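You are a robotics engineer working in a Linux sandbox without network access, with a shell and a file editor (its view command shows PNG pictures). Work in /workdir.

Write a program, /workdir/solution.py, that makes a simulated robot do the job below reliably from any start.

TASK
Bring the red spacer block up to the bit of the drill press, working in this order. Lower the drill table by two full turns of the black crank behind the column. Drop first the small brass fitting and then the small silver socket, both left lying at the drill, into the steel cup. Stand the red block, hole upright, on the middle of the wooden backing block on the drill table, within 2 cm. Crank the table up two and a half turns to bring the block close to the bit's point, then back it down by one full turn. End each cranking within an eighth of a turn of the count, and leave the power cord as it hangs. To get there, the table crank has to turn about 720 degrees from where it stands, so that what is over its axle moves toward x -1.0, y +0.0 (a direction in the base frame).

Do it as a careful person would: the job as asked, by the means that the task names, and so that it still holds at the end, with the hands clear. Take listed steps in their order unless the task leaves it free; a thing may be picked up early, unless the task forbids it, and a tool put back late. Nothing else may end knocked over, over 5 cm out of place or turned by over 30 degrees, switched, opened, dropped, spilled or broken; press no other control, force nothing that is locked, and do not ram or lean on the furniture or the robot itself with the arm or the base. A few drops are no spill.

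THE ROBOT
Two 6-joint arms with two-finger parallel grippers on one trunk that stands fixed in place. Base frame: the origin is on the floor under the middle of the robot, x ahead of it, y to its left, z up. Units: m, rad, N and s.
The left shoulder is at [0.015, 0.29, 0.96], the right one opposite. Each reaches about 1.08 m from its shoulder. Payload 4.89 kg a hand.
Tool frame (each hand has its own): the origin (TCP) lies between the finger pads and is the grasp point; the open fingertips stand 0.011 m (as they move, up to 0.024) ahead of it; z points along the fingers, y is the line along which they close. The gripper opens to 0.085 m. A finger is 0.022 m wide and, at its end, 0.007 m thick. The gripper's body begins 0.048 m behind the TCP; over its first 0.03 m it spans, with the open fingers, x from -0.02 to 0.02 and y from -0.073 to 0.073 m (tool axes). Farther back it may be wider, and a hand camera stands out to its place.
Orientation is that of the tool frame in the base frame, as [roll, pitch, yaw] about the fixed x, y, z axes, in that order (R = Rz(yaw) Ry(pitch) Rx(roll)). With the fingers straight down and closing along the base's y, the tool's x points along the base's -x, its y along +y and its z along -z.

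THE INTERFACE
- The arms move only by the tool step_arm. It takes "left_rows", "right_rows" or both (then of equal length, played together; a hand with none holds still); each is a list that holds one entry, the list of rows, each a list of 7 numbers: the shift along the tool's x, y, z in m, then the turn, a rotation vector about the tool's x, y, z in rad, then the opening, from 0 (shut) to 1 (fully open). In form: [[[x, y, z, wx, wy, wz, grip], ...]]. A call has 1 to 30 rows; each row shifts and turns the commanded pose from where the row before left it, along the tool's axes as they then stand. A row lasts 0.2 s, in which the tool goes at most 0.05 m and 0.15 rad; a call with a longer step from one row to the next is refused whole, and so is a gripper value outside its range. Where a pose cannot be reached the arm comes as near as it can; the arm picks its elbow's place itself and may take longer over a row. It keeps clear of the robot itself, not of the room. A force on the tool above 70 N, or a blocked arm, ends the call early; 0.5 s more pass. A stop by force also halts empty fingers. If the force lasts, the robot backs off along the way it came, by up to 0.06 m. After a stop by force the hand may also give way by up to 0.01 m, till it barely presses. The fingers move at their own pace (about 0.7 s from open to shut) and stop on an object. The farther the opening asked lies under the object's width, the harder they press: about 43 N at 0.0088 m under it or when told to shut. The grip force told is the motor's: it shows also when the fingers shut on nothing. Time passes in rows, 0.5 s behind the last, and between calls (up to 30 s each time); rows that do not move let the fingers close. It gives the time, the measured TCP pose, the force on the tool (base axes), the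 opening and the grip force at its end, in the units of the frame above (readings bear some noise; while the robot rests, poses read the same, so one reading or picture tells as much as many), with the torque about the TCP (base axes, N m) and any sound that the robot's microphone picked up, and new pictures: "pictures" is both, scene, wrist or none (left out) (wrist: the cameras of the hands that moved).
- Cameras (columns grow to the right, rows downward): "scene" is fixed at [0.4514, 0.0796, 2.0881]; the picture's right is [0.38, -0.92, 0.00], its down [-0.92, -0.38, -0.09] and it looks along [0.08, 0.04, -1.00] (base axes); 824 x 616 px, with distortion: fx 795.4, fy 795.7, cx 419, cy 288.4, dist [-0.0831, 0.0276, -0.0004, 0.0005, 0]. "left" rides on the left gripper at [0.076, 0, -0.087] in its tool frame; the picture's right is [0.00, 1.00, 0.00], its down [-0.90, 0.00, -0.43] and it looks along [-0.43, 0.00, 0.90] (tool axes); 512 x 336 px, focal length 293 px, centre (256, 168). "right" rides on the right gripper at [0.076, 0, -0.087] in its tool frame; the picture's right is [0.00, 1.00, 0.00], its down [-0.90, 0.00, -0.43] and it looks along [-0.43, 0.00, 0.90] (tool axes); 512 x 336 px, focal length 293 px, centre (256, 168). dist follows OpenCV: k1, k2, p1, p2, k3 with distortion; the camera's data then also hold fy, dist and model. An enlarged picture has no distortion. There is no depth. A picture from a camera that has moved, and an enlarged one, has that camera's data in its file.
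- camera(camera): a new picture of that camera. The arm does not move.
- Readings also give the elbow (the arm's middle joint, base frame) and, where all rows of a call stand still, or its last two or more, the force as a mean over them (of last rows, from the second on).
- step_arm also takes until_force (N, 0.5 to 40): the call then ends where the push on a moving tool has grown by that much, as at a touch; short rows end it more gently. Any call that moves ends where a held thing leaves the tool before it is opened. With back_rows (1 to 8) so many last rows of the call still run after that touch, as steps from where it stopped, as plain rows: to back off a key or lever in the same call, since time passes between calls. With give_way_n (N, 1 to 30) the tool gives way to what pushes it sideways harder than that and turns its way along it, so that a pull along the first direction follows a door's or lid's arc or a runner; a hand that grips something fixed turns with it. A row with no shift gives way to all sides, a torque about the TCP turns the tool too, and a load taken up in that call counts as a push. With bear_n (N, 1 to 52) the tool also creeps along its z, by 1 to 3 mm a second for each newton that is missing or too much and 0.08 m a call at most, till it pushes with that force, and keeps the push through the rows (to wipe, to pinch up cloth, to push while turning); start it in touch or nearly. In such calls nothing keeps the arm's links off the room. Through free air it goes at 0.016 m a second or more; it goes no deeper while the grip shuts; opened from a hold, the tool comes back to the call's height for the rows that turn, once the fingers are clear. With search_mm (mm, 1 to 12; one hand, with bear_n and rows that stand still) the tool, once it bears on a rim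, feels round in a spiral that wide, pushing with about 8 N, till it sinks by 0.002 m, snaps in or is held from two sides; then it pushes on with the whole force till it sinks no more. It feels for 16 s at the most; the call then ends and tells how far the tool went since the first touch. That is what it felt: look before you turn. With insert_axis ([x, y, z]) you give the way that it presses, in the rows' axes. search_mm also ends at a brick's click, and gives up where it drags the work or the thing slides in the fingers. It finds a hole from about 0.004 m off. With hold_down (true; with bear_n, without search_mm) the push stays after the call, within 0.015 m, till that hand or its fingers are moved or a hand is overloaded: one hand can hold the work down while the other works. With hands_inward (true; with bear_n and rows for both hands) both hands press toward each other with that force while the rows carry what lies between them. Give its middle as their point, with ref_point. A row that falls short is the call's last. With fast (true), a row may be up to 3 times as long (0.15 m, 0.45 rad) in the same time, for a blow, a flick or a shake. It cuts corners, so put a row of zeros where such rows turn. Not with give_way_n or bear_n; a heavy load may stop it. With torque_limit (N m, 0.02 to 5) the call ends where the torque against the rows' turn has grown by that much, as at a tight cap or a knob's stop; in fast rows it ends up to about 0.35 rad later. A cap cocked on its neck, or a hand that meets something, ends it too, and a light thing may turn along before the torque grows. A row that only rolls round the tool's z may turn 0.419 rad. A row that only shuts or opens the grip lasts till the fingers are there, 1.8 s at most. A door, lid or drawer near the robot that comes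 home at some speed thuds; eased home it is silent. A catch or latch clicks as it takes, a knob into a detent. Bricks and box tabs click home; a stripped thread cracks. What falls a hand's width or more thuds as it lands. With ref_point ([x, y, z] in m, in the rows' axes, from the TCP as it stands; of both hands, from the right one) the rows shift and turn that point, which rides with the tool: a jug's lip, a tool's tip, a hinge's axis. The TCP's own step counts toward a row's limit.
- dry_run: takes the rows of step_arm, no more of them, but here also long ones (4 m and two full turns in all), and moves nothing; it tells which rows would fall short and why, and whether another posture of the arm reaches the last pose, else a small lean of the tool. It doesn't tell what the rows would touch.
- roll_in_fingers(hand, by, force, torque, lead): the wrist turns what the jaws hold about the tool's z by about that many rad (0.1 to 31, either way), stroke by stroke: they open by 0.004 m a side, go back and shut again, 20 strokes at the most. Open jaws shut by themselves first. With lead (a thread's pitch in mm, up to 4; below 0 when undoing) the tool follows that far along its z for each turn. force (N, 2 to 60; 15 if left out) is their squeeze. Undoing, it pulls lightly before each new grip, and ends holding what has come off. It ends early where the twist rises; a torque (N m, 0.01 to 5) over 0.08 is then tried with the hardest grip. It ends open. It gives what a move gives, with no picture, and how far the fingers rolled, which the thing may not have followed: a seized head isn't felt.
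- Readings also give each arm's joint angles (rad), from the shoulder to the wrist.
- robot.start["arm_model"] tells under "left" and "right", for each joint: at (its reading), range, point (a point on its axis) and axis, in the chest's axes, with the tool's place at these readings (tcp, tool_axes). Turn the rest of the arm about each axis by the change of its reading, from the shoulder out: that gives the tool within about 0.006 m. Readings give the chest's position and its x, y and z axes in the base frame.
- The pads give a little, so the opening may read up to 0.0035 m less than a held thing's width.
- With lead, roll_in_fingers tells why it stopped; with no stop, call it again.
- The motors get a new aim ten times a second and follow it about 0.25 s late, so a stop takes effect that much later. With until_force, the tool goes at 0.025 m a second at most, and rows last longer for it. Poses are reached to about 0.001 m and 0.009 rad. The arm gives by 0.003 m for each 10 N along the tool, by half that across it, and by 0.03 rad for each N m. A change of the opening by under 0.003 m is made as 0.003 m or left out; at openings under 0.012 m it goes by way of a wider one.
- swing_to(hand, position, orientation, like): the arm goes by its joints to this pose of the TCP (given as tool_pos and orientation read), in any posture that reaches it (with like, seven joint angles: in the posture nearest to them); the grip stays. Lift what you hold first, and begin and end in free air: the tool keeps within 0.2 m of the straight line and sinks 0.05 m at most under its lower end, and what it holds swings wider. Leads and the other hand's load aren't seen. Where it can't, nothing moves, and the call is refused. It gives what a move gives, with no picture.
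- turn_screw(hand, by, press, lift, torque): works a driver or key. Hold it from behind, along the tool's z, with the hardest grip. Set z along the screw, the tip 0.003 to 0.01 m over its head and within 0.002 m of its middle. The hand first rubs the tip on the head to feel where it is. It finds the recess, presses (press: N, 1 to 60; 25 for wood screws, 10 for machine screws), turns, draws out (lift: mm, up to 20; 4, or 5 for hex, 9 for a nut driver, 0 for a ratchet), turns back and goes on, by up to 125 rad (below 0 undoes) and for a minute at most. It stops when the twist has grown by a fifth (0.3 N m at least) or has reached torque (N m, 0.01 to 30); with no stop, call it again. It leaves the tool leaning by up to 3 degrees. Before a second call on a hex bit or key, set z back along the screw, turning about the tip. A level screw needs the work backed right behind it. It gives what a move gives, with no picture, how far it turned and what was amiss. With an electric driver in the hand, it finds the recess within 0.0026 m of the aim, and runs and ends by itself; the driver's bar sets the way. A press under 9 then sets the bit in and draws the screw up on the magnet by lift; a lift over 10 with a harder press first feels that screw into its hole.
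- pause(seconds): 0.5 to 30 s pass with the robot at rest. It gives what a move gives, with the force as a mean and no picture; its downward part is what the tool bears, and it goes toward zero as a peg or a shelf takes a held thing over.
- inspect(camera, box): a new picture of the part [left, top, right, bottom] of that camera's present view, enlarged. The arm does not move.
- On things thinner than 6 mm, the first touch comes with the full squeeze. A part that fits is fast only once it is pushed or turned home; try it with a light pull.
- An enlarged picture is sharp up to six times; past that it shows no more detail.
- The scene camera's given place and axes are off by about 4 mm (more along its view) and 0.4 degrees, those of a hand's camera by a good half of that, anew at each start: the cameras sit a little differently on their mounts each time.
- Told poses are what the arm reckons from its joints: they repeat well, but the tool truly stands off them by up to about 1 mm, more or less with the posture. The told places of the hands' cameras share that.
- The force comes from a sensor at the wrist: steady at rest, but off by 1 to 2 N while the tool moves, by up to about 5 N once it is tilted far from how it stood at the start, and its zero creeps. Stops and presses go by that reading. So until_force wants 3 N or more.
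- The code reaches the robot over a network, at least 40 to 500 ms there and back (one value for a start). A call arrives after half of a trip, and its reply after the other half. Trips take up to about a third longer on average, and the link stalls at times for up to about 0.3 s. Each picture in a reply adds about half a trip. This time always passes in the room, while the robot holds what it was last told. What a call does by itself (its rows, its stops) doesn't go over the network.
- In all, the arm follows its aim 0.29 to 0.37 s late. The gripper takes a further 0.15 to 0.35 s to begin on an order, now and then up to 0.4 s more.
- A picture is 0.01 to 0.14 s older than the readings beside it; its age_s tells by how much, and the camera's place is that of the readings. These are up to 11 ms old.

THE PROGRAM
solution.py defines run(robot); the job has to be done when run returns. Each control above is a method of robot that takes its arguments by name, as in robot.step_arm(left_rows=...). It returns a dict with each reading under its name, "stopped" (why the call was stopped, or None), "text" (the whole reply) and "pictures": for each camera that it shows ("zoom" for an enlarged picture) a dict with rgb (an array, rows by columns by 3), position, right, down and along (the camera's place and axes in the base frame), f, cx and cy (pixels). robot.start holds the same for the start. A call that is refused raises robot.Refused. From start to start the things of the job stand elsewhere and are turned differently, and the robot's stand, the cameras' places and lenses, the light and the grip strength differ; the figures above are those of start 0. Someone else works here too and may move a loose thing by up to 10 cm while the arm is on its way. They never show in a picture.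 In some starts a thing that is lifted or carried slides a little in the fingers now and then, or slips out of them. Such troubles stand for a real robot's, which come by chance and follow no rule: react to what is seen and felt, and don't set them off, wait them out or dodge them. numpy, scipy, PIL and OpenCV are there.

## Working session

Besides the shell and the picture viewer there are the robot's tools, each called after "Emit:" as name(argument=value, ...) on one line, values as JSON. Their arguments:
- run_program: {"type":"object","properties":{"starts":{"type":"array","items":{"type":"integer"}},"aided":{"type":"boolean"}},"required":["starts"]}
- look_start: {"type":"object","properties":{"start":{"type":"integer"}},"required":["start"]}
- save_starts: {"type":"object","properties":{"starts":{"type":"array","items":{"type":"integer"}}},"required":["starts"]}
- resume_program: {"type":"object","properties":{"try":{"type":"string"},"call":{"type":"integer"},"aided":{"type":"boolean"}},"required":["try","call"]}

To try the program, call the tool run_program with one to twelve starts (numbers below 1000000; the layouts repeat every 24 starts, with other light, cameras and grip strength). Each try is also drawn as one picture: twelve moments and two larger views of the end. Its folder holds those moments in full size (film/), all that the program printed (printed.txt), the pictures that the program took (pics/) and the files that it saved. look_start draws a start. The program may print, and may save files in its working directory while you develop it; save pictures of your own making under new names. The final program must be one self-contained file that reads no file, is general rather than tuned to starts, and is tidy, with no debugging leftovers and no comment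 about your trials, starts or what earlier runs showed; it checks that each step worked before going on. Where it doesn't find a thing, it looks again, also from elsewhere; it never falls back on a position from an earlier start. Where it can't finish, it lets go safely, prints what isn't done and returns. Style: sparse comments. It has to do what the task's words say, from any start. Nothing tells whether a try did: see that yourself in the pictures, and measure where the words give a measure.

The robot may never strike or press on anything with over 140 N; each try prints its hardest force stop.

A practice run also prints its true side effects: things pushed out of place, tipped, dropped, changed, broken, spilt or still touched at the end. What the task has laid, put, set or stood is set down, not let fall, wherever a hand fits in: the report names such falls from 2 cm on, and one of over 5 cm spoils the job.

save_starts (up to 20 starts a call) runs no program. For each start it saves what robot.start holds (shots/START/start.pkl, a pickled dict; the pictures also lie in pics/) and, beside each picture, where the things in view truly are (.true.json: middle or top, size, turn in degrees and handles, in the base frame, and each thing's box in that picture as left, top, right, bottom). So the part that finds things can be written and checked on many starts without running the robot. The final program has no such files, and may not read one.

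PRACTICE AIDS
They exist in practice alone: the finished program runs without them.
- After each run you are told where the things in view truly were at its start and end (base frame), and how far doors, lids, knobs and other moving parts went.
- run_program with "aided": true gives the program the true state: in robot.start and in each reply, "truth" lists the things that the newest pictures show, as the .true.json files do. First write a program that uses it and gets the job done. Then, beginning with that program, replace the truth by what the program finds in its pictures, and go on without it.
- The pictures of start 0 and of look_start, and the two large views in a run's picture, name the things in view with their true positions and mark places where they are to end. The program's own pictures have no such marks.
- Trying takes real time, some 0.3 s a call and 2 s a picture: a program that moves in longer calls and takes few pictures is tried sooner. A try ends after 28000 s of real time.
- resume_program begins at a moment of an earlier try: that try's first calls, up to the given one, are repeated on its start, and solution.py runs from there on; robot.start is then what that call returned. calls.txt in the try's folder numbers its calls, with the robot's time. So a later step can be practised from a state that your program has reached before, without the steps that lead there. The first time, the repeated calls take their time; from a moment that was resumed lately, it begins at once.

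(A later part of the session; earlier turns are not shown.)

```bash
cd /workdir; ls; ls src dev; wc -l src/*.py; cat dev/build.sh; cat src/10_geometry.py
```

```text
dev
pics
runs
shots
solution.py
src
start0
dev:
_all.py
aided.py
build.sh
ck.py
core0.py
crank1.py
kin.py
lib.py
m0.png
m1.png
mont.py
o1.txt
o2.txt
selfie.py
show.py
survey.py
t1.py
t1b.py
t2.py
t3.py
t4.py
t5.py
t6.py
t7.py
t8.py
t9.py
tab.py
util.py
v.png
v1.py
v10.py
v11.py
v12.py
v2.png
v2.py
v3.py
v4.py
v4b.py
v5.py
v6.py
v7.py
v8.py
v9.py
vl.py
wire.py
x.py

src:
10_geometry.py
20_planning.py
30_motion.py
40_grasps.py
45_crank.py
46_views.py
50_pictures.py
55_things.py
70_job.py
  324 src/10_geometry.py
  139 src/20_planning.py
  143 src/30_motion.py
  208 src/40_grasps.py
   38 src/45_crank.py
   24 src/46_views.py
  212 src/50_pictures.py
  186 src/55_things.py
  112 src/70_job.py
 1386 total
#!/bin/bash
cd /workdir; cat src/*.py "$@" > solution.py; python3 -c "import ast;ast.parse(open('/workdir/solution.py').read())" && wc -l solution.py
"""Drill press job: lower the table, clear two parts into the cup, set the spacer under the bit, raise the table.

Plans are made in the drill's frame: origin on the floor under the middle of the backing block,
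y toward the column, z up. Heights of things on the table are given for the table's first level.
"""
import itertools
from dataclasses import dataclass, replace

import cv2
import numpy as np
from scipy import ndimage, optimize
from scipy.spatial.transform import Rotation

UP = np.array([0.0, 0.0, 1.0])
TURN = 2 * np.pi
rad = np.radians

TABLE_TOP, WOOD_TOP = 1.093, 1.131
TABLE_LOW, TABLE_HIGH = np.array([-0.156, -0.141]), np.array([0.166, 0.151])
SLOTS = [((-0.113, -0.071), (-0.099, 0.105)), ((0.109, -0.071), (0.123, 0.105))]
BIT, BIT_TIP, BIT_RADIUS = np.array([0.004, -0.001]), 1.170, 0.005
COLUMN = np.array([0.004, 0.219])
AXLE, CRANK_RADIUS, HANDLE_RADIUS = np.array([-0.016, 0.387, 1.07]), 0.08, 0.011
HANDLE_END, LEAD = 0.398, 0.015
SIZES = {'wood': (0.16, 0.21, 0.038), 'cup': (0.072, 0.072, 0.075), 'fitting': (0.044, 0.015, 0.013),
         'socket': (0.022, 0.022, 0.028), 'block': (0.04, 0.04, 0.025)}
CUP_FOOT, CUP_RIM = 0.031, 0.035

FULL_OPEN, TOOL_LENGTH, FINGER_REACH = 0.085, 0.242, 0.0245
CAMERA_AT = np.array([0.076, 0.0, -0.087])
CAMERA_PITCH = rad(25.4)


class Failure(Exception):
    """A step can't be done."""


def turn_about(axis, angle):
    angle = np.asarray(angle, float)
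    i, j = (axis + 1) % 3, (axis + 2) % 3
    m = np.zeros(angle.shape + (3, 3))
    m[..., axis, axis] = 1
    m[..., i, i] = m[..., j, j] = np.cos(angle)
    m[..., j, i] = np.sin(angle)
    m[..., i, j] = -np.sin(angle)
    return m


def wrap(angle, period=TURN):
    return (angle + period / 2) % period - period / 2


def length(v):
    return np.sqrt((np.asarray(v) ** 2).sum(-1))


def flat(heading):
    return np.stack([np.cos(heading), np.sin(heading), np.zeros_like(heading)], -1)


def ring(count):
    return flat(np.arange(count) * TURN / count)


def corners(low, high):
    return np.array(list(itertools.product(*zip(low, high))), float)


def attitude(heading, tilt, roll):
    """Tool axes with the fingers `tilt` below level; roll 0 has the hand's camera on top."""
    ahead = np.array([[0.0, 0, 1], [0, -1, 0], [1, 0, 0]])
    return turn_about(2, heading) @ turn_about(1, tilt) @ ahead @ turn_about(2, roll)


def poses_of(states):
    """States are rows of x, y, z, heading, tilt, roll."""
    states = np.atleast_2d(states)
    return states[:, :3], attitude(*states[:, 3:].T)


def shifted(state, shift):
    return state + np.concatenate([shift, np.zeros_like(shift)], -1)


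def subdivide(points, scale, step):
    out = [points[0][None]]
    for a, b in zip(points[:-1], points[1:]):
        n = max(1, int(np.ceil(length((b - a) * scale) / step)))
        out.append(np.linspace(a, b, n + 1)[1:])
    return np.concatenate(out)


@dataclass
class Thing:
    """A loose thing; `foot` is the height of what it stands on, for the table's first level."""
    kind: str
    xy: np.ndarray
    yaw: float = 0.0
    foot: float = WOOD_TOP
    tipped: bool = False

    @property
    def size(self):
        a, b, c = SIZES[self.kind]
        return np.array((c, b, a) if self.tipped else (a, b, c))

    def centre(self, level):
        return np.array([*self.xy, self.foot + level + self.size[2] / 2])

    def vertices(self, level, margin=0.0):
        """Corners of a convex body with the thing's outline."""
        half = self.size / 2 + margin
        if self.kind == 'block':
            points = corners(-half, half)
        elif self.kind == 'cup':
            points = np.r_[CUP_FOOT * ring(16) - half * UP, (CUP_RIM + 0.001) * ring(16) + half * UP]
        elif self.kind == 'socket':
            points = np.r_[ring(12) - 0.6 * UP, ring(12) + UP] * half     # its foot mirrors what it stands on
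        else:
            section = ring(6) * (1, 2 / np.sqrt(3), 0)
            points = np.roll(np.r_[section - UP, section + UP], 1, 1) * half
        return points @ turn_about(2, self.yaw).T + self.centre(level)

    def balls(self, level):
        radius = min(self.size.min() / 2 + 0.001, 0.007)
        spans = [np.linspace(radius - s / 2, s / 2 - radius, int(np.ceil(s / 0.016))) for s in self.size]
        grid = np.array(list(itertools.product(*spans))) * (self.size > 0.016)
        return np.c_[grid @ turn_about(2, self.yaw).T + self.centre(level), np.full(len(grid), radius + 0.001)]


def box_distance(p, low, high):
    d = np.abs(p - np.add(low, high) / 2) - np.subtract(high, low) / 2
    return length(np.maximum(d, 0)) + np.minimum(d.max(-1), 0)


def post_distance(p, xy, radius, bottom, top):
    side = length(p[..., :2] - xy) - radius
    end = np.maximum(bottom - p[..., 2], p[..., 2] - top)
    return np.hypot(np.maximum(side, 0), np.maximum(end, 0)) + np.minimum(np.maximum(side, end), 0)


def cup_distance(p, xy, foot):
    height = SIZES['cup'][2]
    r, z = length(p[..., :2] - xy), p[..., 2] - foot
    along = np.clip(z / height, 0, 1)
    wall = np.hypot(r - (CUP_FOOT + (CUP_RIM - CUP_FOOT) * along), z - along * height)
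    return wall - 0.0015


class Site:
    """Where the drill stands, how its crank is turned and what lies on its table."""

    BOXES = [((-0.075, -0.055, 1.455), (0.085, 0.30, 1.69)),      # head
             ((-0.04, -0.095, 1.52), (0.05, 0.0, 1.69)),          # switch
             ((-0.125, -0.135, 1.66), (0.135, 0.5, 2.1)),         # belt cover
             ((0.03, -0.08, 1.38), (0.12, -0.02, 1.69)),          # depth stop
             ((0.09, -0.12, 1.32), (0.20, 0.22, 1.69)),           # feed levers
             ((0.11, 0.25, 0.5), (0.30, 0.65, 1.5)),              # power cord
             ((0.04, 0.25, 1.2), (0.15, 0.32, 1.5)),
             ((0.0, 0.27, 1.335), (0.15, 0.42, 1.46)),            # motor lead
             ((-3.0, 0.648, 0.0), (3.0, 1.5, 3.0))]               # wall
    POSTS = [(BIT, BIT_RADIUS, BIT_TIP, 1.3), (BIT, 0.027, 1.29, 1.4), (BIT, 0.042, 1.385, 1.42),
             (BIT, 0.062, 1.405, 1.69), (COLUMN, 0.044, 0.0, 1.5), (COLUMN, 0.052, 1.2, 1.242),
             (np.array([0.004, 0.38]), 0.082, 1.44, 1.69)]

    def __init__(self, xy, yaw):
        self.place(xy, yaw)
        self.crank = 0.0
        self.things = {'wood': Thing('wood', np.zeros(2), 0.0, TABLE_TOP)}
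        self.surveyed = False

    def place(self, xy, yaw):
        self.origin, self.yaw, self.axes = np.array([*xy, 0.0]), yaw, turn_about(2, yaw)

    @property
    def level(self):
        return LEAD * self.crank / TURN

    def to_base(self, p):
        return p @ self.axes.T + self.origin

    def from_base(self, p):
        return (p - self.origin) @ self.axes

    def handle(self, angle):
        angle = np.asarray(angle, float)
        return AXLE + np.stack([-CRANK_RADIUS * np.sin(angle), np.zeros_like(angle),
                                LEAD * angle / TURN - CRANK_RADIUS * np.cos(angle)], -1)

    def distance(self, p, skip=(), sink=0.0, near=0.08):
        """Distance of points from all but the things in `skip`, with table and wood taken `sink` lower."""
        level, x = self.level, AXLE[0]
        boxes = self.BOXES + [((*TABLE_LOW - 0.003, 1.0 + level), (*TABLE_HIGH + 0.003, TABLE_TOP + level - sink))]
        if 'handle' in skip:
            boxes.append(((x - 0.09, 0.25, 0.94), (x + 0.09, 0.334, 1.17)))
        else:
            ends = np.array([self.handle(self.crank), AXLE + UP * level])
            boxes.append(((ends[:, 0].min() - 0.02, 0.25, ends[:, 2].min() - 0.02),
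                          (ends[:, 0].max() + 0.02, 0.402, ends[:, 2].max() + 0.02)))
        if not self.surveyed and 'unseen' not in skip:
            boxes.append(((-0.15, -0.14, 1.0), (0.15, 0.15, WOOD_TOP + level + 0.03)))
            boxes.append(((-0.08, -0.11, 1.0), (0.1, 0.12, WOOD_TOP + level + 0.08)))
        d = np.full(p.shape[:-1], 1.0)
        low, high = p.reshape(-1, 3).min(0) - near, p.reshape(-1, 3).max(0) + near
        for a, b in boxes:
            if (a < high).all() and (b > low).all():
                d = np.minimum(d, box_distance(p, a, b))
        for xy, radius, bottom, top in self.POSTS + [(COLUMN, 0.062, 0.92 + level, 1.087 + level)]:
            if ((*xy - radius, bottom) < high).all() and ((*xy + radius, top) > low).all():
                d = np.minimum(d, post_distance(p, xy, radius, bottom, top))
        for name, thing in self.things.items():
            centre, half = thing.centre(level), thing.size / 2
            if name in skip or (centre - length(half) > high).any() or (centre + length(half) < low).any():
                continue
            if thing.kind == 'cup':
                d = np.minimum(d, cup_distance(p, thing.xy, thing.foot + level))
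            elif thing.kind == 'socket':
                d = np.minimum(d, post_distance(p, thing.xy, half[0], centre[2] - half[2], centre[2] + half[2]))
            else:
                top = half - UP * sink * (thing.kind == 'wood')
                d = np.minimum(d, box_distance((p - centre) @ turn_about(2, thing.yaw), -half, top))
        return d


def gripper_balls(width):
    """Balls (x, y, z, radius in the tool frame) that cover the gripper, its camera and the flange."""
    half = width / 2
    tip = np.sqrt(0.0575 ** 2 - (half - 0.0057) ** 2) - 0.0328
    spread = (width - 0.03) / 0.055
    knee, knuckle = np.array([0.062 + 0.005 * spread, -0.075 - 0.017 * spread]), np.array([half + 0.026, tip - 0.052])
    finger = [(x, half + 0.0035, tip - z, 0.004) for x in (-0.0075, 0, 0.0075) for z in (0.0035, 0.011, 0.02, 0.03)]
    finger += [(x, half + 0.007, tip - z, 0.007) for x in (-0.005, 0.005) for z in (0.013, 0.024, 0.035)]
    finger += [(x, *yz, 0.009) for x in (-0.011, 0.011)
               for yz in np.linspace((half + 0.008, tip - 0.046), (0.013, -0.07), 4)]
    finger += [(x, *knuckle, 0.008) for x in (-0.006, 0.006)]
    finger += [(0, *yz, 0.009) for yz in np.linspace(knuckle, knee, 5)[1:]]
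    finger += [(0, 0.046, -0.079, 0.012), (0, 0.014, -0.068, 0.018), (0, 0.022, -0.088, 0.021)]
    finger += [(-0.044, 0.007, z, 0.015) for z in (-0.095, -0.113)] + [(0.081, 0.004, -0.101, 0.017)]
    body = [(*(0.024 * flat(a)[:2]), -0.113, 0.015) for a in np.arange(8) * TURN / 8]
    body += [(0.045, 0, -0.119, 0.008), (0.058, 0, -0.113, 0.008)]
    body += [(0, 0, z, 0.044) for z in (-0.145, -0.175, -0.21, -0.242, -0.265)]
    return np.concatenate([finger, np.array(finger) * (1, -1, 1, 1), body])


class Arm:
    """Kinematics of one six-joint arm, with its present posture and commanded pose."""

    UPPER, FORE, SIDEWAYS, WRIST = 0.425, 0.392, 0.134, 0.1
    JOINTS = [0, 1, 3, 4, 5, 6]
    LINK_RADII = np.repeat([0.075, 0.065, 0.072, 0.055, 0.052], [2, 6, 3, 8, 6])

    def __init__(self, name, start):
        model = start['arm_model'][name]
        self.name, self.side = name, 1 if name == 'right' else -1
        self.base = np.add(start['chest position'], model['point'][0])
        self.low, self.high = (np.array(model['range'])[self.JOINTS] + (0.11, -0.11)).T
        self.low[2], self.low[4], self.high[4] = 0.28, 0.243, 2.4
        self.rest_axes = np.array([[-1.0, 0, 0], [0, 0, self.side], [0, self.side, 0]])
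        self.read(start)
        self.aim = self.pose
        self.opening = self.width

    def read(self, reply):
        self.q = np.array(reply[self.name + '_joint angles'])[self.JOINTS]
        self.pose = (np.array(reply[self.name + '_tool_pos']),
                     Rotation.from_euler('xyz', reply[self.name + '_orientation']).as_matrix())
        self.width = reply[self.name + '_width']
        self.force = np.array(reply[self.name + '_contact_force'])

    def take_up_drift(self):
        """Contact can shift the commanded pose, which a free hand then shows."""
        turn = Rotation.from_matrix(self.aim[1].T @ self.pose[1]).magnitude()
        if length(self.pose[0] - self.aim[0]) > 0.0014 or turn > 0.012:
            self.aim = self.pose

    def forward(self, q):
        """Tool positions, tool axes and the middles of the balls that cover the links."""
        q = np.atleast_2d(q)
        yaw, pitch = self.side * q[:, 0], q[:, 1] + q[:, 2] - q[:, 3]
        out, inward = flat(yaw), self.side * flat(yaw + np.pi / 2)

        def ray(angle):
            return np.sin(angle)[:, None] * out + np.cos(angle)[:, None] * UP

        upper, fore, wrist = ray(q[:, 1]), ray(q[:, 1] + q[:, 2]), ray(pitch + np.pi / 2)
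        elbow = self.base + self.UPPER * upper
        hand = elbow + self.FORE * fore
        axes = (turn_about(2, yaw) @ turn_about(1, pitch) @ turn_about(0, -self.side * q[:, 4])
                @ turn_about(1, q[:, 5]) @ self.rest_axes)
        position = hand + self.SIDEWAYS * inward + self.WRIST * wrist + TOOL_LENGTH * axes[:, :, 2]
        links = [self.base + s * inward for s in (0.0, 0.15)]
        links += [self.base + 0.138 * inward + s * upper for s in np.linspace(0.07, 0.36, 6)]
        links += [elbow + s * inward for s in (0.155, 0.08, 0.007)]
        links += [elbow + 0.007 * inward + s * fore for s in np.linspace(0.06, 0.35, 8)]
        links += [hand + s * inward for s in (-0.015, 0.035, 0.085)]
        links += [hand + self.SIDEWAYS * inward + s * wrist for s in (-0.022, 0.015, 0.055)]
        return position, axes, np.stack(links, 1)

    def inverse(self, position, axes):
        """Joint angles with the elbow up and the wrist unflipped; nan where there are none."""
        w = position - TOOL_LENGTH * axes[:, :, 2] - self.base
        with np.errstate(invalid='ignore'):
            reach = np.sqrt(w[:, 0] ** 2 + w[:, 1] ** 2 - self.SIDEWAYS ** 2)
            yaw = np.arctan2(w[:, 1], w[:, 0]) - np.arctan2(self.side * self.SIDEWAYS, reach)
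            m = turn_about(2, -yaw) @ axes @ self.rest_axes.T
            sign = -self.side
            pitch = np.arctan2(sign * m[:, 0, 1], sign * m[:, 2, 1])
            x, z = reach - self.WRIST * np.cos(pitch), w[:, 2] + self.WRIST * np.sin(pitch)
            elbow = np.arccos((x * x + z * z - self.UPPER ** 2 - self.FORE ** 2) / (2 * self.UPPER * self.FORE))
            lift = np.arctan2(x, z) - np.arctan2(self.FORE * np.sin(elbow), self.UPPER + self.FORE * np.cos(elbow))
            middle = (self.low[3] + self.high[3]) / 2
            q = np.stack([wrap(self.side * yaw), lift, elbow, middle + wrap(lift + elbow - pitch - middle),
                          np.arccos(np.clip(m[:, 1, 1], -1, 1)), np.arctan2(sign * m[:, 1, 0], -sign * m[:, 1, 2])], 1)
        q[~self.allows(q) | (reach < 0.1)] = np.nan
        return q

    def allows(self, q):
        return ((q > self.low) & (q < self.high)).all(-1)

    def coarse_balls(self, position, axes, links):
        hand = np.array([(0, 0, -0.25, 0.055), (0, 0, -0.19, 0.05), (0, 0, -0.12, 0.06), (0.08, 0, -0.1, 0.03),
                         (0, 0.035, -0.06, 0.05), (0, -0.035, -0.06, 0.05), (0, 0, -0.01, 0.06)])
        points = position[:, None] + hand[:, :3] @ axes.transpose(0, 2, 1)
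        return np.concatenate([links, points], 1), np.concatenate([self.LINK_RADII, hand[:, 3]])
```

```bash
cd /workdir; cat src/20_planning.py src/30_motion.py
```

```text
JOINT_SCALE = np.array([0.7, 0.7, 0.5, 0.3, 0.27, 0.1])
STATE_SCALE = np.array([1, 1, 1, 0.2, 0.2, 0.1])


def find_route(start, goal, is_free, low, high, scale, step, rounds, rng):
    """Corner points from start to goal by two random trees, then shortened; None if none is found."""

    def advance(a, b):
        points = subdivide([a, b], scale, step)[1:]
        free = is_free(points)
        return points[:len(points) if free.all() else max(free.argmin() - 1, 0)], free.all()

    if advance(start, goal)[1]:
        return [start, goal]
    trees = [([start], [-1]), ([goal], [-1])]

    def grow(tree, target, most):
        nodes, parents = tree
        gaps = length((np.array(nodes) - target) * scale)
        k = gaps.argmin()
        points, whole = advance(nodes[k], nodes[k] + (target - nodes[k]) * min(1, most / max(gaps[k], 1e-9)))
        if len(points):
            nodes.append(points[-1])
            parents.append(k)
        return len(points) > 0, whole

    def branch(tree):
        k, points = len(tree[0]) - 1, []
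        while k >= 0:
            points.append(tree[0][k])
            k = tree[1][k]
        return points

    for i in range(rounds):
        mine, other = trees[i % 2], trees[1 - i % 2]
        spread = rng.choice([0.03, 0.1, 0.3])
        target = np.clip(mine[0][rng.integers(len(mine[0]))] + rng.normal(size=len(start)) * spread / scale, low, high)
        if grow(mine, target, 20 * step)[0] and grow(other, mine[0][-1], np.inf)[1]:
            break
    else:
        return None
    route = branch(trees[0])[::-1] + branch(trees[1])[1:]
    for _ in range(40):
        if len(route) < 3:
            break
        i, j = np.sort(rng.choice(len(route) - 1, 2, replace=False))
        a, b = (route[k] + (route[k + 1] - route[k]) * rng.random() for k in (i, j))
        if advance(a, b)[1]:
            route = route[:i + 1] + [a, b] + route[j + 1:]
    pruned, k = [start], 0
    while k < len(route) - 1:
        k = next(j for j in range(len(route) - 1, k, -1) if j == k + 1 or advance(route[k], route[j])[1])
        pruned.append(route[k])
    return pruned


@dataclass
class Hand:
    """An arm with an opening and a load (balls in the tool frame), for planning."""
    site: Site
    arm: Arm
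    width: float
    load: np.ndarray = None
    skip: tuple = ()
    sink: float = 0.0
    other: Arm = None
    body_margin: float = 0.0

    def joints(self, position, axes):
        return self.arm.inverse(self.site.to_base(position), self.site.axes @ axes)

    def room_at(self, q):
        """Clearance of each posture; -1 where the arm can't take it."""
        q = np.atleast_2d(q)
        room = np.full(len(q), -1.0)
        balls = gripper_balls(self.width)
        if self.load is not None:
            balls = np.concatenate([balls, self.load])
        valid = np.flatnonzero(self.arm.allows(q))
        for rows in np.array_split(valid, len(valid) // 400 + 1) if len(valid) else []:
            position, axes, links = self.arm.forward(q[rows])
            points = position[:, None] + balls[:, :3] @ axes.transpose(0, 2, 1)
            gaps = [self.site.distance(self.site.from_base(points), self.skip, self.sink) - balls[:, 3],
                    self.site.distance(self.site.from_base(links), self.skip, near=0.14) - Arm.LINK_RADII]
            points, radii = self.arm.coarse_balls(position, axes, links)
            body = [box_distance(points[:, 4:], (-0.15, -0.56, 0.0), (0.18, 0.56, 0.81)) - radii[4:] + 0.02,
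                    post_distance(points, (-0.07, 0), 0.04, 0.0, 1.5) - radii,
                    box_distance(points, (-0.13, -0.13, 1.48), (0.02, 0.13, 1.72)) - radii]
            pairs = [(points[:, 19:], radii[19:], points[:, :9], radii[:9]),
                     (points[:, 27:], radii[27:], points[:, 9:19], radii[9:19])]
            if self.other is not None:
                pairs.append((points, radii, *self.other.coarse_balls(*self.other.forward(self.other.q))))
            body += [(length(a[:, :, None] - b[:, None]) - rb).min(2) - ra for a, ra, b, rb in pairs]
            gaps += [5 * (gap - self.body_margin) for gap in body]
            room[rows] = np.minimum(np.concatenate(gaps, 1).min(1), 0.06)
        return room

    def room(self, states):
        return self.room_at(self.joints(*poses_of(states)))

    def room_along(self, position, axes):
        q = self.joints(position, axes)
        if np.isnan(q).any() or np.abs(np.diff(q, axis=0)).max(initial=0) > 0.6:
            return -1.0
        return self.room_at(q).min()

    def room_through(self, states):
        return self.room_along(*poses_of(subdivide(states, STATE_SCALE, 0.006)))

    def margin_test(self, ends, margin):
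        """Postures pass with `margin` of room, or less close to a tighter end of the way."""
        rooms, places = np.maximum(self.room_at(ends), -0.03) - 0.001, self.arm.forward(ends)[0]

        def passes(q):
            away = length(self.arm.forward(np.nan_to_num(q))[0][:, None] - places)
            return self.room_at(q) > np.minimum(margin, (rooms + 0.1 * away).min(1))
        return passes

    def joint_route(self, start, goal, rng):
        for margin, rounds in ((0.035, 150), (0.02, 500), (0.01, 1500)):
            route = find_route(start, goal, self.margin_test(np.array([start, goal]), margin),
                               self.arm.low, self.arm.high, JOINT_SCALE, 0.012, rounds, rng)
            if route:
                return route
        return None

    def carry_route(self, start, goal, low, high, rng):
        """A way between two states that keeps within the given bounds."""
        ends = self.joints(*poses_of([start, goal]))
        low, high = np.minimum(low, np.minimum(start, goal)), np.maximum(high, np.maximum(start, goal))
        for margin, rounds in ((0.012, 150), (0.007, 300)):
            passes = self.margin_test(ends, margin)
            route = find_route(start, goal, lambda s: passes(self.joints(*poses_of(s))),
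                               low, high, STATE_SCALE, 0.005, rounds, rng)
            if route and self.room_through(route) > 0:
                return route
        return None


class Blocked(Exception):
    """A move ended early."""


def states_grid(headings, tilts, rolls=(0.0, np.pi)):
    angles = np.array(list(itertools.product(headings, tilts, rolls)))
    return np.c_[np.zeros((len(angles), 3)), angles]


class Mover:
    """Carries out collision-checked moves of both arms."""

    def __init__(self, robot):
        self.robot = robot
        self.arms = [Arm(name, robot.start) for name in ('left', 'right')]
        self.rng = np.random.default_rng(0)
        self.site = None
        self.parked = {}
        self.body_margin = 0.036
        self.active = None
        self.reply = robot.start

    def other(self, arm):
        return self.arms[1 - self.arms.index(arm)]

    def hand(self, arm, width=None, **options):
        """The arm as it is now, beside the other arm."""
        return Hand(self.site, arm, arm.width if width is None else width, other=self.other(arm),
                    body_margin=self.body_margin, **options)

    def hands(self, width, **options):
        return [Hand(self.site, arm, width, body_margin=self.body_margin, **options) for arm in self.arms]

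    def switch_cost(self, hand):
        return hand.arm is not self.active

    def note(self, reply):
        self.reply = reply
        for arm in self.arms:
            arm.read(reply)

    def play(self, arm, positions, axes, openings=None, held=False, **options):
        """One row for each pose (base frame); `held` if the hand is bound to something. Raises Blocked."""
        openings = np.broadcast_to(arm.opening if openings is None else openings, len(positions))
        self.parked.pop(arm.name, None)
        for part in np.array_split(np.arange(len(positions)), (len(positions) + 29) // 30):
            if not held:
                arm.take_up_drift()
            rows, aim = [], arm.aim
            for k in part:
                rows.append([*(positions[k] - aim[0]) @ aim[1], *Rotation.from_matrix(aim[1].T @ axes[k]).as_rotvec(),
                             np.clip(openings[k] / FULL_OPEN, 0, 1)])
                aim = positions[k], axes[k]
            order = {arm.name + '_rows': [np.array(rows).tolist()]}
            if len(rows) > 12 and 'fall short' in self.robot.dry_run(**order)['text']:
                self.body_margin += 0.005
                raise Blocked(f'the {arm.name} arm would fall short')
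            self.note(self.robot.step_arm(**order, **options))
            arm.aim, arm.opening = aim, openings[part[-1]]
            if self.reply['stopped'] or length(arm.pose[0] - aim[0]) > 0.012:
                arm.aim = arm.pose
                raise Blocked(self.reply['stopped'] or f'the {arm.name} arm fell short')

    def glide(self, arm, positions, axes, pace=0.012, **options):
        """Through poses of the drill's frame, at `pace` metres a row at most."""
        keys = [arm.aim, *zip(self.site.to_base(positions), self.site.axes @ axes)]
        poses = []
        for (p0, r0), (p1, r1) in zip(keys[:-1], keys[1:]):
            turn = Rotation.from_matrix(r0.T @ r1).as_rotvec()
            n = int(max(length(p1 - p0) / pace, length(turn) / min(0.12, 7 * pace))) + 1
            poses += [(p0 + (p1 - p0) * s, r0 @ Rotation.from_rotvec(turn * s).as_matrix())
                      for s in np.arange(1, n + 1) / n]
        self.play(arm, *map(np.array, zip(*poses)), **options)

    def slide(self, arm, states, pace=0.012, **options):
        """Through states, resting for a row at each so that no corner is cut."""
        legs = [subdivide([a, b], STATE_SCALE, 0.98 * pace)[1:] for a, b in zip(states[:-1], states[1:])]
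        dense = np.concatenate([part for leg in legs for part in (leg, leg[-1:])])[:-1]
        self.glide(arm, *poses_of(dense), pace=pace, **options)

    def grip(self, arm, width):
        self.play(arm, [arm.aim[0]], [arm.aim[1]], width, held=True)
        return arm.width

    def set_down(self, arm, state, depth):
        """Sink from a state till the load is borne; how far that was, or None without a touch."""
        try:
            self.slide(arm, [state, shifted(state, -depth * UP)], pace=0.002, until_force=4)
        except Blocked:
            return state[2] - arm.pose[0][2]
        return None

    def pose_of(self, arm):
        return self.site.from_base(arm.aim[0]), self.site.axes.T @ arm.aim[1]

    def travel(self, arm, goal):
        """Take the empty hand to a posture, slowly where it passes close to something."""
        hand = self.hand(arm)
        start = arm.inverse(arm.aim[0][None], arm.aim[1][None])[0]
        if np.isnan(start).any():
            start = np.clip(arm.q, arm.low + 0.01, arm.high - 0.01)
            self.play(arm, *arm.forward(subdivide([arm.q, start], 1.0, 0.03))[:2])
        route = hand.joint_route(start, goal, self.rng)
        if route is None:
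            raise Blocked(f'no free way for the {arm.name} arm')
        rows = []
        for a, b in zip(route[:-1], route[1:]):
            q = subdivide([a, b], JOINT_SCALE, 0.002)
            position, axes, links = arm.forward(q)
            room = ndimage.minimum_filter1d(hand.room_at(q[::4]), 9).repeat(4)[1:len(q)]
            turn = length(Rotation.from_matrix(axes[1:] @ axes[:-1].transpose(0, 2, 1)).as_rotvec())
            way = np.maximum(length(np.diff(position, axis=0)), length(np.diff(links, axis=0)).max(1))
            cost = np.maximum.reduce([way / np.clip(0.7 * room, 0.012, 0.036), turn / 0.115,
                                      np.abs(np.diff(q, axis=0)).max(1) / 0.2])
            spent = np.r_[0, np.cumsum(cost)]
            marks = np.linspace(0, spent[-1], int(spent[-1]) + 2)[1:]
            rows += [a + (b - a) * s for s in np.interp(marks, spent, np.linspace(0, 1, len(q)))] + [b]
        self.play(arm, *arm.forward(np.array(rows[:-1]))[:2])

    def park(self, arm):
        """Fold the arm up over its base, as far from the work as there is room."""
        if arm.name in self.parked:
            return
        q = np.array([(swing, -0.55, 1.65, 1.1, np.pi / 2, np.clip(arm.q[5], -1.5, 1.5))
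                      for swing in np.arange(-0.9, 0.95, 0.15)])
        hand = self.hand(arm)
        away = length(self.site.from_base(arm.forward(q)[0])[:, :2] - (-0.25, 0.1))
        self.travel(arm, q[np.argmax(10 * np.minimum(hand.room_at(q), 0.04) + 0.5 * np.minimum(away, 0.45)
                                     - 0.03 * np.abs(q[:, 0]))])
        self.parked[arm.name] = True

    def reach(self, hand, position, axes):
        """Bring a planned hand to a pose of the drill's frame, with its opening."""
        arm = hand.arm
        self.park(self.other(arm))
        self.active = arm
        if hand.width < arm.width - 0.003:
            self.grip(arm, hand.width)
        self.travel(arm, hand.joints(position[None], axes[None])[0])
        if abs(hand.width - arm.width) > 0.003:
            self.grip(arm, hand.width)
```

```bash
cd /workdir; cat src/40_grasps.py src/45_crank.py src/46_views.py
```

```text
SINK = 0.012
STAND_OFF, CRANK_STAND_OFF = 0.05, 0.075


@dataclass
class Pick:
    score: float
    hand: Hand
    state: np.ndarray
    entry: np.ndarray
    span: float


def ways_to_grip(thing):
    """(width between the pads, headings, offset along the thing, cost) for each way of taking it."""
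    along, across, _ = thing.size
    if thing.kind == 'socket':
        return [(along, np.arange(24) * TURN / 24, 0.0, 0.0)]
    ways = [(across, 0, (0, 7), (0.0,), 0.0), (along, np.pi / 2, (0, 7), (0.0,), 0.002 * (thing.kind != 'block'))]
    if thing.kind == 'fitting':
        ways[0] = across, 0, (0, 10, 20), (0.0, -0.007, 0.007), 0.0
    return [(span, thing.yaw + quarter + np.add.outer([0, np.pi], rad(sorted({-error, error}))).ravel(), offset,
             cost + 0.00015 * error + 0.15 * abs(offset))
            for span, quarter, errors, offsets, cost in ways for error in errors for offset in offsets]


def set_on(states, thing, level):
    """Put the pads over the thing, their lowest corner just clear of what it stands on."""
    gap = 0.003 if thing.size[2] < 0.02 else 0.0045
    x, z = (g.ravel() for g in np.meshgrid(np.linspace(-0.011, 0.011, 12), FINGER_REACH - np.linspace(0, 0.037, 19)))
    sin, cos = np.sin(states[:, 4:5]), np.cos(states[:, 4:5])
    ahead, up = z * cos + x * sin, x * cos - z * sin
    rise = gap - up.min(1, keepdims=True)
    touching = up + rise < thing.size[2]
    lead = (ahead * touching).sum(1) / touching.sum(1)
    states[:, :3] = [*thing.xy, thing.foot + level] - lead[:, None] * flat(states[:, 3]) + rise * UP
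    return states


def best_way_out(hand, state, distance):
    """(room, state) of the freest straight way from a state to one `distance` back or up."""
    options = []
    for slope in sorted({state[4], rad(20), rad(45), rad(70), rad(90)}):
        back = shifted(state, distance * (np.sin(slope) * UP - np.cos(slope) * flat(state[3])))
        room = min(hand.room_through([back, state]), replace(hand, sink=0.0, skip=()).room(back)[0] + 0.002)
        options.append((min(room, 0.012) - 0.001 * abs(slope - state[4]), back))
    return max(options, key=lambda option: option[0])


def find_picks(mover, name):
    """The best pick for each arm, side of the camera, tilt and way of gripping."""
    thing, level = mover.site.things[name], mover.site.level
    tilts = rad([20, 25, 30, 35, 40, 45, 50, 60, 70]) if name == 'block' else rad([25, 32, 39, 46, 55, 65, 80])
    groups = {}
    plays = (0.011, 0.0), (0.008, 0.0), (0.008, -0.003), (0.008, 0.003)
    for (span, headings, offset, cost), (play, aside) in itertools.product(ways_to_grip(thing), plays):
        states = set_on(states_grid(headings, tilts), thing, level)
        states = shifted(states, offset * flat(thing.yaw) + aside * flat(states[:, 3] + np.pi / 2))
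        for k, hand in enumerate(mover.hands(span + 2 * play, skip=(name,), sink=SINK)):
            rooms = hand.room(states)
            for state, room in zip(states[rooms > 0.002], rooms[rooms > 0.002]):
                penalty = (cost + 0.002 * abs(state[4] - rad(45)) + 0.001 * (state[5] > 0)
                           + 0.0005 * mover.switch_cost(hand) + 0.4 * (0.011 - play + abs(aside)))
                key = k, state[4], state[5], span
                groups.setdefault(key, []).append((min(room, 0.011) - penalty, penalty, hand, state, span))
    picks = []
    for group in sorted(groups.values(), key=lambda g: -max(c[0] for c in g))[:30]:
        found = []
        for score, penalty, hand, state, span in sorted(group, key=lambda c: -c[0])[:4]:
            room, entry = best_way_out(hand, state, STAND_OFF)
            if room > 0.002:
                found.append(Pick(min(score, room - penalty), hand, state, entry, span))
        picks += sorted(found, key=lambda pick: -pick.score)[:1]
    return sorted(picks, key=lambda pick: -pick.score)


def loaded(pick, name):
    """The pick's hand holding the thing, and the thing's middle in the tool frame."""
    site = pick.hand.site
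    balls, (position, axes) = site.things[name].balls(site.level), poses_of(pick.state)
    load = np.c_[(balls[:, :3] - position[0]) @ axes[0], balls[:, 3]]
    return replace(pick.hand, width=pick.span + 0.008, load=load, sink=0.0), load[:, :3].mean(0)


def find_drop(hand, middle, grasp):
    """(score, state, entry) for letting a held part go low in the cup's mouth."""
    site = hand.site
    cup = site.things['cup']
    rim = cup.foot + site.level + cup.size[2]
    states = states_grid(grasp[3] + rad(np.arange(-120, 121, 15)), rad([30, 40, 50, 60, 70, 80]), [grasp[5]])
    states[:, :3] = [*cup.xy, rim] - poses_of(states)[1] @ middle
    states = states[~np.isnan(hand.joints(*poses_of(states))[:, 0])]
    heights = np.repeat([-0.025, -0.015, -0.005, 0.005, 0.015, 0.025], len(states))
    states = shifted(np.tile(states, (6, 1)), heights[:, None] * UP)
    if not len(states):
        return None
    rooms = hand.room(states)
    scores = (np.minimum(rooms, 0.008) + 0.002 - 0.08 * (heights + 0.025) - 0.0015 * np.abs(states[:, 3] - grasp[3])
              - 0.001 * np.abs(states[:, 4] - grasp[4]))
    for k in np.argsort(-scores)[:25]:
        entry = shifted(states[k], UP * max(0.032 - heights[k], 0.01))
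        if rooms[k] > 0.003 and hand.room_through([entry, states[k]]) > max(rooms[k].clip(0, 0.008) - 0.002, 0.003):
            return scores[k], states[k], entry
    return None


def find_stand(hand, middle, grasp):
    """(score, state, entry) for standing the held block on the middle of the backing block."""
    site = hand.site
    offsets = np.array([(0, 0, 0)] + [r * flat(a) for r in (0.004, 0.008, 0.012) for a in np.arange(8) * TURN / 8])
    states = states_grid(grasp[3] + rad(np.arange(-105, 106, 15)), [grasp[4]], [grasp[5]])
    states[:, :3] = [*site.things['wood'].xy, WOOD_TOP + site.level + SIZES['block'][2] / 2] - poses_of(states)[1] @ middle
    states = shifted(np.repeat(states, len(offsets), 0), np.tile(offsets, (len(states), 1)))
    misses = np.resize(length(offsets), len(states))
    low = replace(hand, sink=SINK)
    rooms = np.minimum(low.room(states), low.room(shifted(states, UP * 0.008)))
    scores = np.minimum(rooms, 0.01) + 0.001 - 0.5 * misses - 0.001 * np.abs(states[:, 3] - grasp[3])
    k = scores.argmax()
    return (scores[k], states[k], shifted(states[k], UP * 0.008)) if rooms[k] > 0.003 else None


def plan_carry(mover, hand, start, entry):
    """A way for a held thing that stays over the table and no higher than it must."""
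    low = np.array([-0.13, -0.1, start[2], min(start[3], entry[3]) - 0.5, rad(20), start[5]])
    high = np.array([0.08, 0.1, max(start[2], entry[2]) + 0.015, max(start[3], entry[3]) + 0.5, rad(80), start[5]])
    if start[4] == entry[4]:
        low[4] = high[4] = start[4]
    raised = np.r_[start[:2], max(start[2], entry[2]), start[3:]]
    direct = [start, raised, entry]
    if hand.room_through(direct) >= min(0.009, hand.room(np.array([start, entry])).min() - 0.001):
        return direct
    return hand.carry_route(start, entry, low, high, mover.rng)


def find_lift(hand, state):
    """(room, state) just off the surface: straight up, or lower and to one side where something is overhead."""
    lifts = [(0.008 * UP, 0.0)] + [(0.006 * UP + 0.012 * flat(a), 0.002) for a in np.arange(12) * TURN / 12]
    options = []
    for lift, cost in lifts:
        room = replace(hand, sink=SINK).room_through([state, shifted(state, lift)])
        options.append((min(room, 0.01) - cost, shifted(state, lift)))
        if room > 0.008:
            break
    return max(options, key=lambda option: option[0])


def plan_transfer(mover, name, find_goal):
    """The pick, the way with the thing in hand, and the state in which it is let go."""
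    plans = []
    for pick in find_picks(mover, name):
        if len(plans) >= 6 and pick.score < sorted(plan[0] for plan in plans)[-3] - 0.002:
            break
        hand, middle = loaded(pick, name)
        room, lifted = find_lift(hand, pick.state)
        goal = find_goal(hand, middle, pick.state) if room > 0 else None
        if goal:
            plans.append((min(pick.score, goal[0], room) + 0.3 * (pick.score + goal[0]), pick, hand, lifted, goal))
    for _, pick, hand, lifted, (_, state, entry) in sorted(plans, key=lambda plan: -plan[0])[:8]:
        route = plan_carry(mover, hand, lifted, entry)
        if route:
            return pick, route, state
    raise Failure(f'no way to move the {name}')


def cup_path(site, goal):
    """Turns and foot places that take the cup to `goal`, its rim dipping under the bit if it stands round it."""
    cup = site.things['cup']
    out = np.r_[(goal - BIT) / length(goal - BIT), 0.0]
    rim, edge = cup.size[2] * UP - CUP_RIM * out, -CUP_FOOT * out
    first, last = cup.xy + rim[:2], goal + rim[:2]
    keys = [(*first, 0, 0), (*first, 0, 0.004), (*last, 0, 0.004)]
    if length(cup.xy - BIT) < CUP_RIM:
        keys[2:2] = [(*BIT - 0.022 * out[:2], rad(36), 0.004), (*last, rad(36), 0.004)]
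    keys = subdivide(np.array(keys), np.array([1, 1, 0.07, 1]), 0.004)
    turns = Rotation.from_rotvec(keys[:, 2:3] * np.cross(out, UP)).as_matrix()
    return turns, np.c_[keys[:, :2] - (turns @ rim)[:, :2], cup.foot + site.level + keys[:, 3] - (turns @ edge)[:, 2]]


def plan_cup_move(mover):
    """The pick and the tool's poses that set the cup just far enough aside to free the middle."""
    site = mover.site
    cup = site.things['cup']
    shell = np.array([(CUP_FOOT + (CUP_RIM - CUP_FOOT) * s) * flat(a) + s * cup.size[2] * UP
                      for s in np.linspace(0, 1, 7) for a in np.arange(24) * TURN / 24])
    states = states_grid(np.arange(24) * TURN / 24, rad([10, 20, 30, 40]))
    states[:, :3] = [*cup.xy, cup.foot + site.level + 0.045]
    grips = [(hand, states[hand.room(states) > 0.004]) for hand in mover.hands(FULL_OPEN)]
    options = []
    for goal in BIT + 0.045 * flat(np.arange(36) * TURN / 36)[:, :2]:
        if length(goal - cup.xy) > 0.043 or length(goal) < 0.045 or abs(goal[0]) > 0.056:
            continue
        turns, feet = cup_path(site, goal)
        clear = site.distance(feet[:, None] + shell @ turns.transpose(0, 2, 1), ('cup',), 0.02).min()
        for hand, starts in grips if clear > 0.004 else []:
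            for state in starts:
                position, axes = poses_of(state)
                path = feet + turns @ (position[0] - feet[0]), turns @ axes[0]
                room = replace(hand, width=0.068, skip=('cup',)).room_along(path[0][::3], path[1][::3])
                score = min(room, 0.012) + min(clear, 0.008) - 0.2 * length(goal - cup.xy) - 0.001 * (state[5] > 0)
                if room > 0.004:
                    options.append((score, hand, state, path, goal))
    for score, hand, state, path, goal in sorted(options, key=lambda option: -option[0])[:20]:
        room, entry = best_way_out(hand, state, STAND_OFF + 0.02)
        if room > 0.003:
            return Pick(score, hand, state, entry, 0.067), path, goal
    raise Failure('no way to set the cup aside')


@dataclass
class Strokes:
    """How a hand works the crank: it turns with the fixed handle, lets go, swings back and grips again."""
    hand: Hand
    lean: float
    low: float
    high: float

    def poses(self, angles, pitches, back=0.0):
        angles, pitches = np.broadcast_arrays(np.atleast_1d(angles), pitches)
        axes = turn_about(1, pitches) @ attitude(-self.lean, 0.0, -np.pi / 2)
        return self.hand.site.handle(angles) - (0.005 + back) * axes[:, :, 2], axes


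def plan_strokes(mover, first, last):
    """The arm, lean and range of pitch with the most room over the whole cranking."""
    angles = np.linspace(first, last, int(abs(last - first) / rad(25)) + 2)
    pitches = rad(np.arange(-30, 91, 7.5))
    options = []
    for hand, lean in itertools.product(mover.hands(0.04, skip=('handle',)), rad([0, 10, 20])):
        strokes = Strokes(hand, lean, 0.0, 0.0)
        q = hand.joints(*strokes.poses(np.tile(angles, len(pitches)), pitches.repeat(len(angles))))
        rooms = hand.room_at(q).reshape(len(pitches), -1).min(1)
        ease = np.nan_to_num(np.abs(np.sin(q[:, 4]))).reshape(len(pitches), -1).min(1)
        ends = hand.joints(*strokes.poses(np.tile([first, last], len(pitches)), pitches.repeat(2), CRANK_STAND_OFF))
        rooms = np.minimum(rooms, replace(hand, width=FULL_OPEN).room_at(ends).reshape(-1, 2).min(1))
        for steps in (4, 6, 8):
            for k in range(len(pitches) - steps):
                room, free = rooms[k:k + steps + 1].min(), ease[k:k + steps + 1].min()
                score = min(room, 0.018) + 0.02 * min(free, 0.45) + 0.0008 * steps - 0.005 * abs(lean - rad(10))
                options.append((score - 0.001 * abs(pitches[k]), room,
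                                Strokes(hand, lean, pitches[k], pitches[k + steps])))
    _, room, strokes = max(options, key=lambda option: option[0])
    if room < 0.005:
        raise Failure('no arm can work the crank')
    return strokes


def find_view(mover, target, heading, elevation, distance, margin=0.025, taken=()):
    """The hand and state nearest to the wished one whose camera has the target clear of the fingers."""
    states = states_grid(heading + rad(np.arange(-60, 61, 10)), elevation + rad(np.arange(-20, 21, 5)))
    ranges = np.repeat(distance + np.array([-0.03, 0, 0.03, 0.06, 0.1]), len(states))
    states = np.tile(states, (5, 1))
    sights = poses_of(states)[1][:, :, 2]
    costs = (np.abs(states[:, 3] - heading) + 1.5 * np.abs(states[:, 4] - elevation) + 5 * np.abs(ranges - distance)
             + 0.25 * (states[:, 5] > 0))
    for sight in taken:
        costs += 5 * np.maximum(0.5 - length(sights - sight), 0)
    states[:, 4] -= (CAMERA_PITCH - rad(6)) * np.cos(states[:, 5])
    states[:, :3] = target - ranges[:, None] * sights - poses_of(states)[1] @ CAMERA_AT
    options = []
    for hand in mover.hands(FULL_OPEN):
        order = np.argsort(costs)
        order = order[~np.isnan(hand.joints(*poses_of(states[order]))[:, 0])]
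        for part in np.array_split(order, len(order) // 100 + 1):
            free = part[hand.room(states[part]) > margin] if len(part) else []
            if len(free):
                options.append((costs[free[0]] + 0.3 * mover.switch_cost(hand), hand, states[free[0]], sights[free[0]]))
                break
    return min(options, key=lambda option: option[0])[1:] if options else None
```

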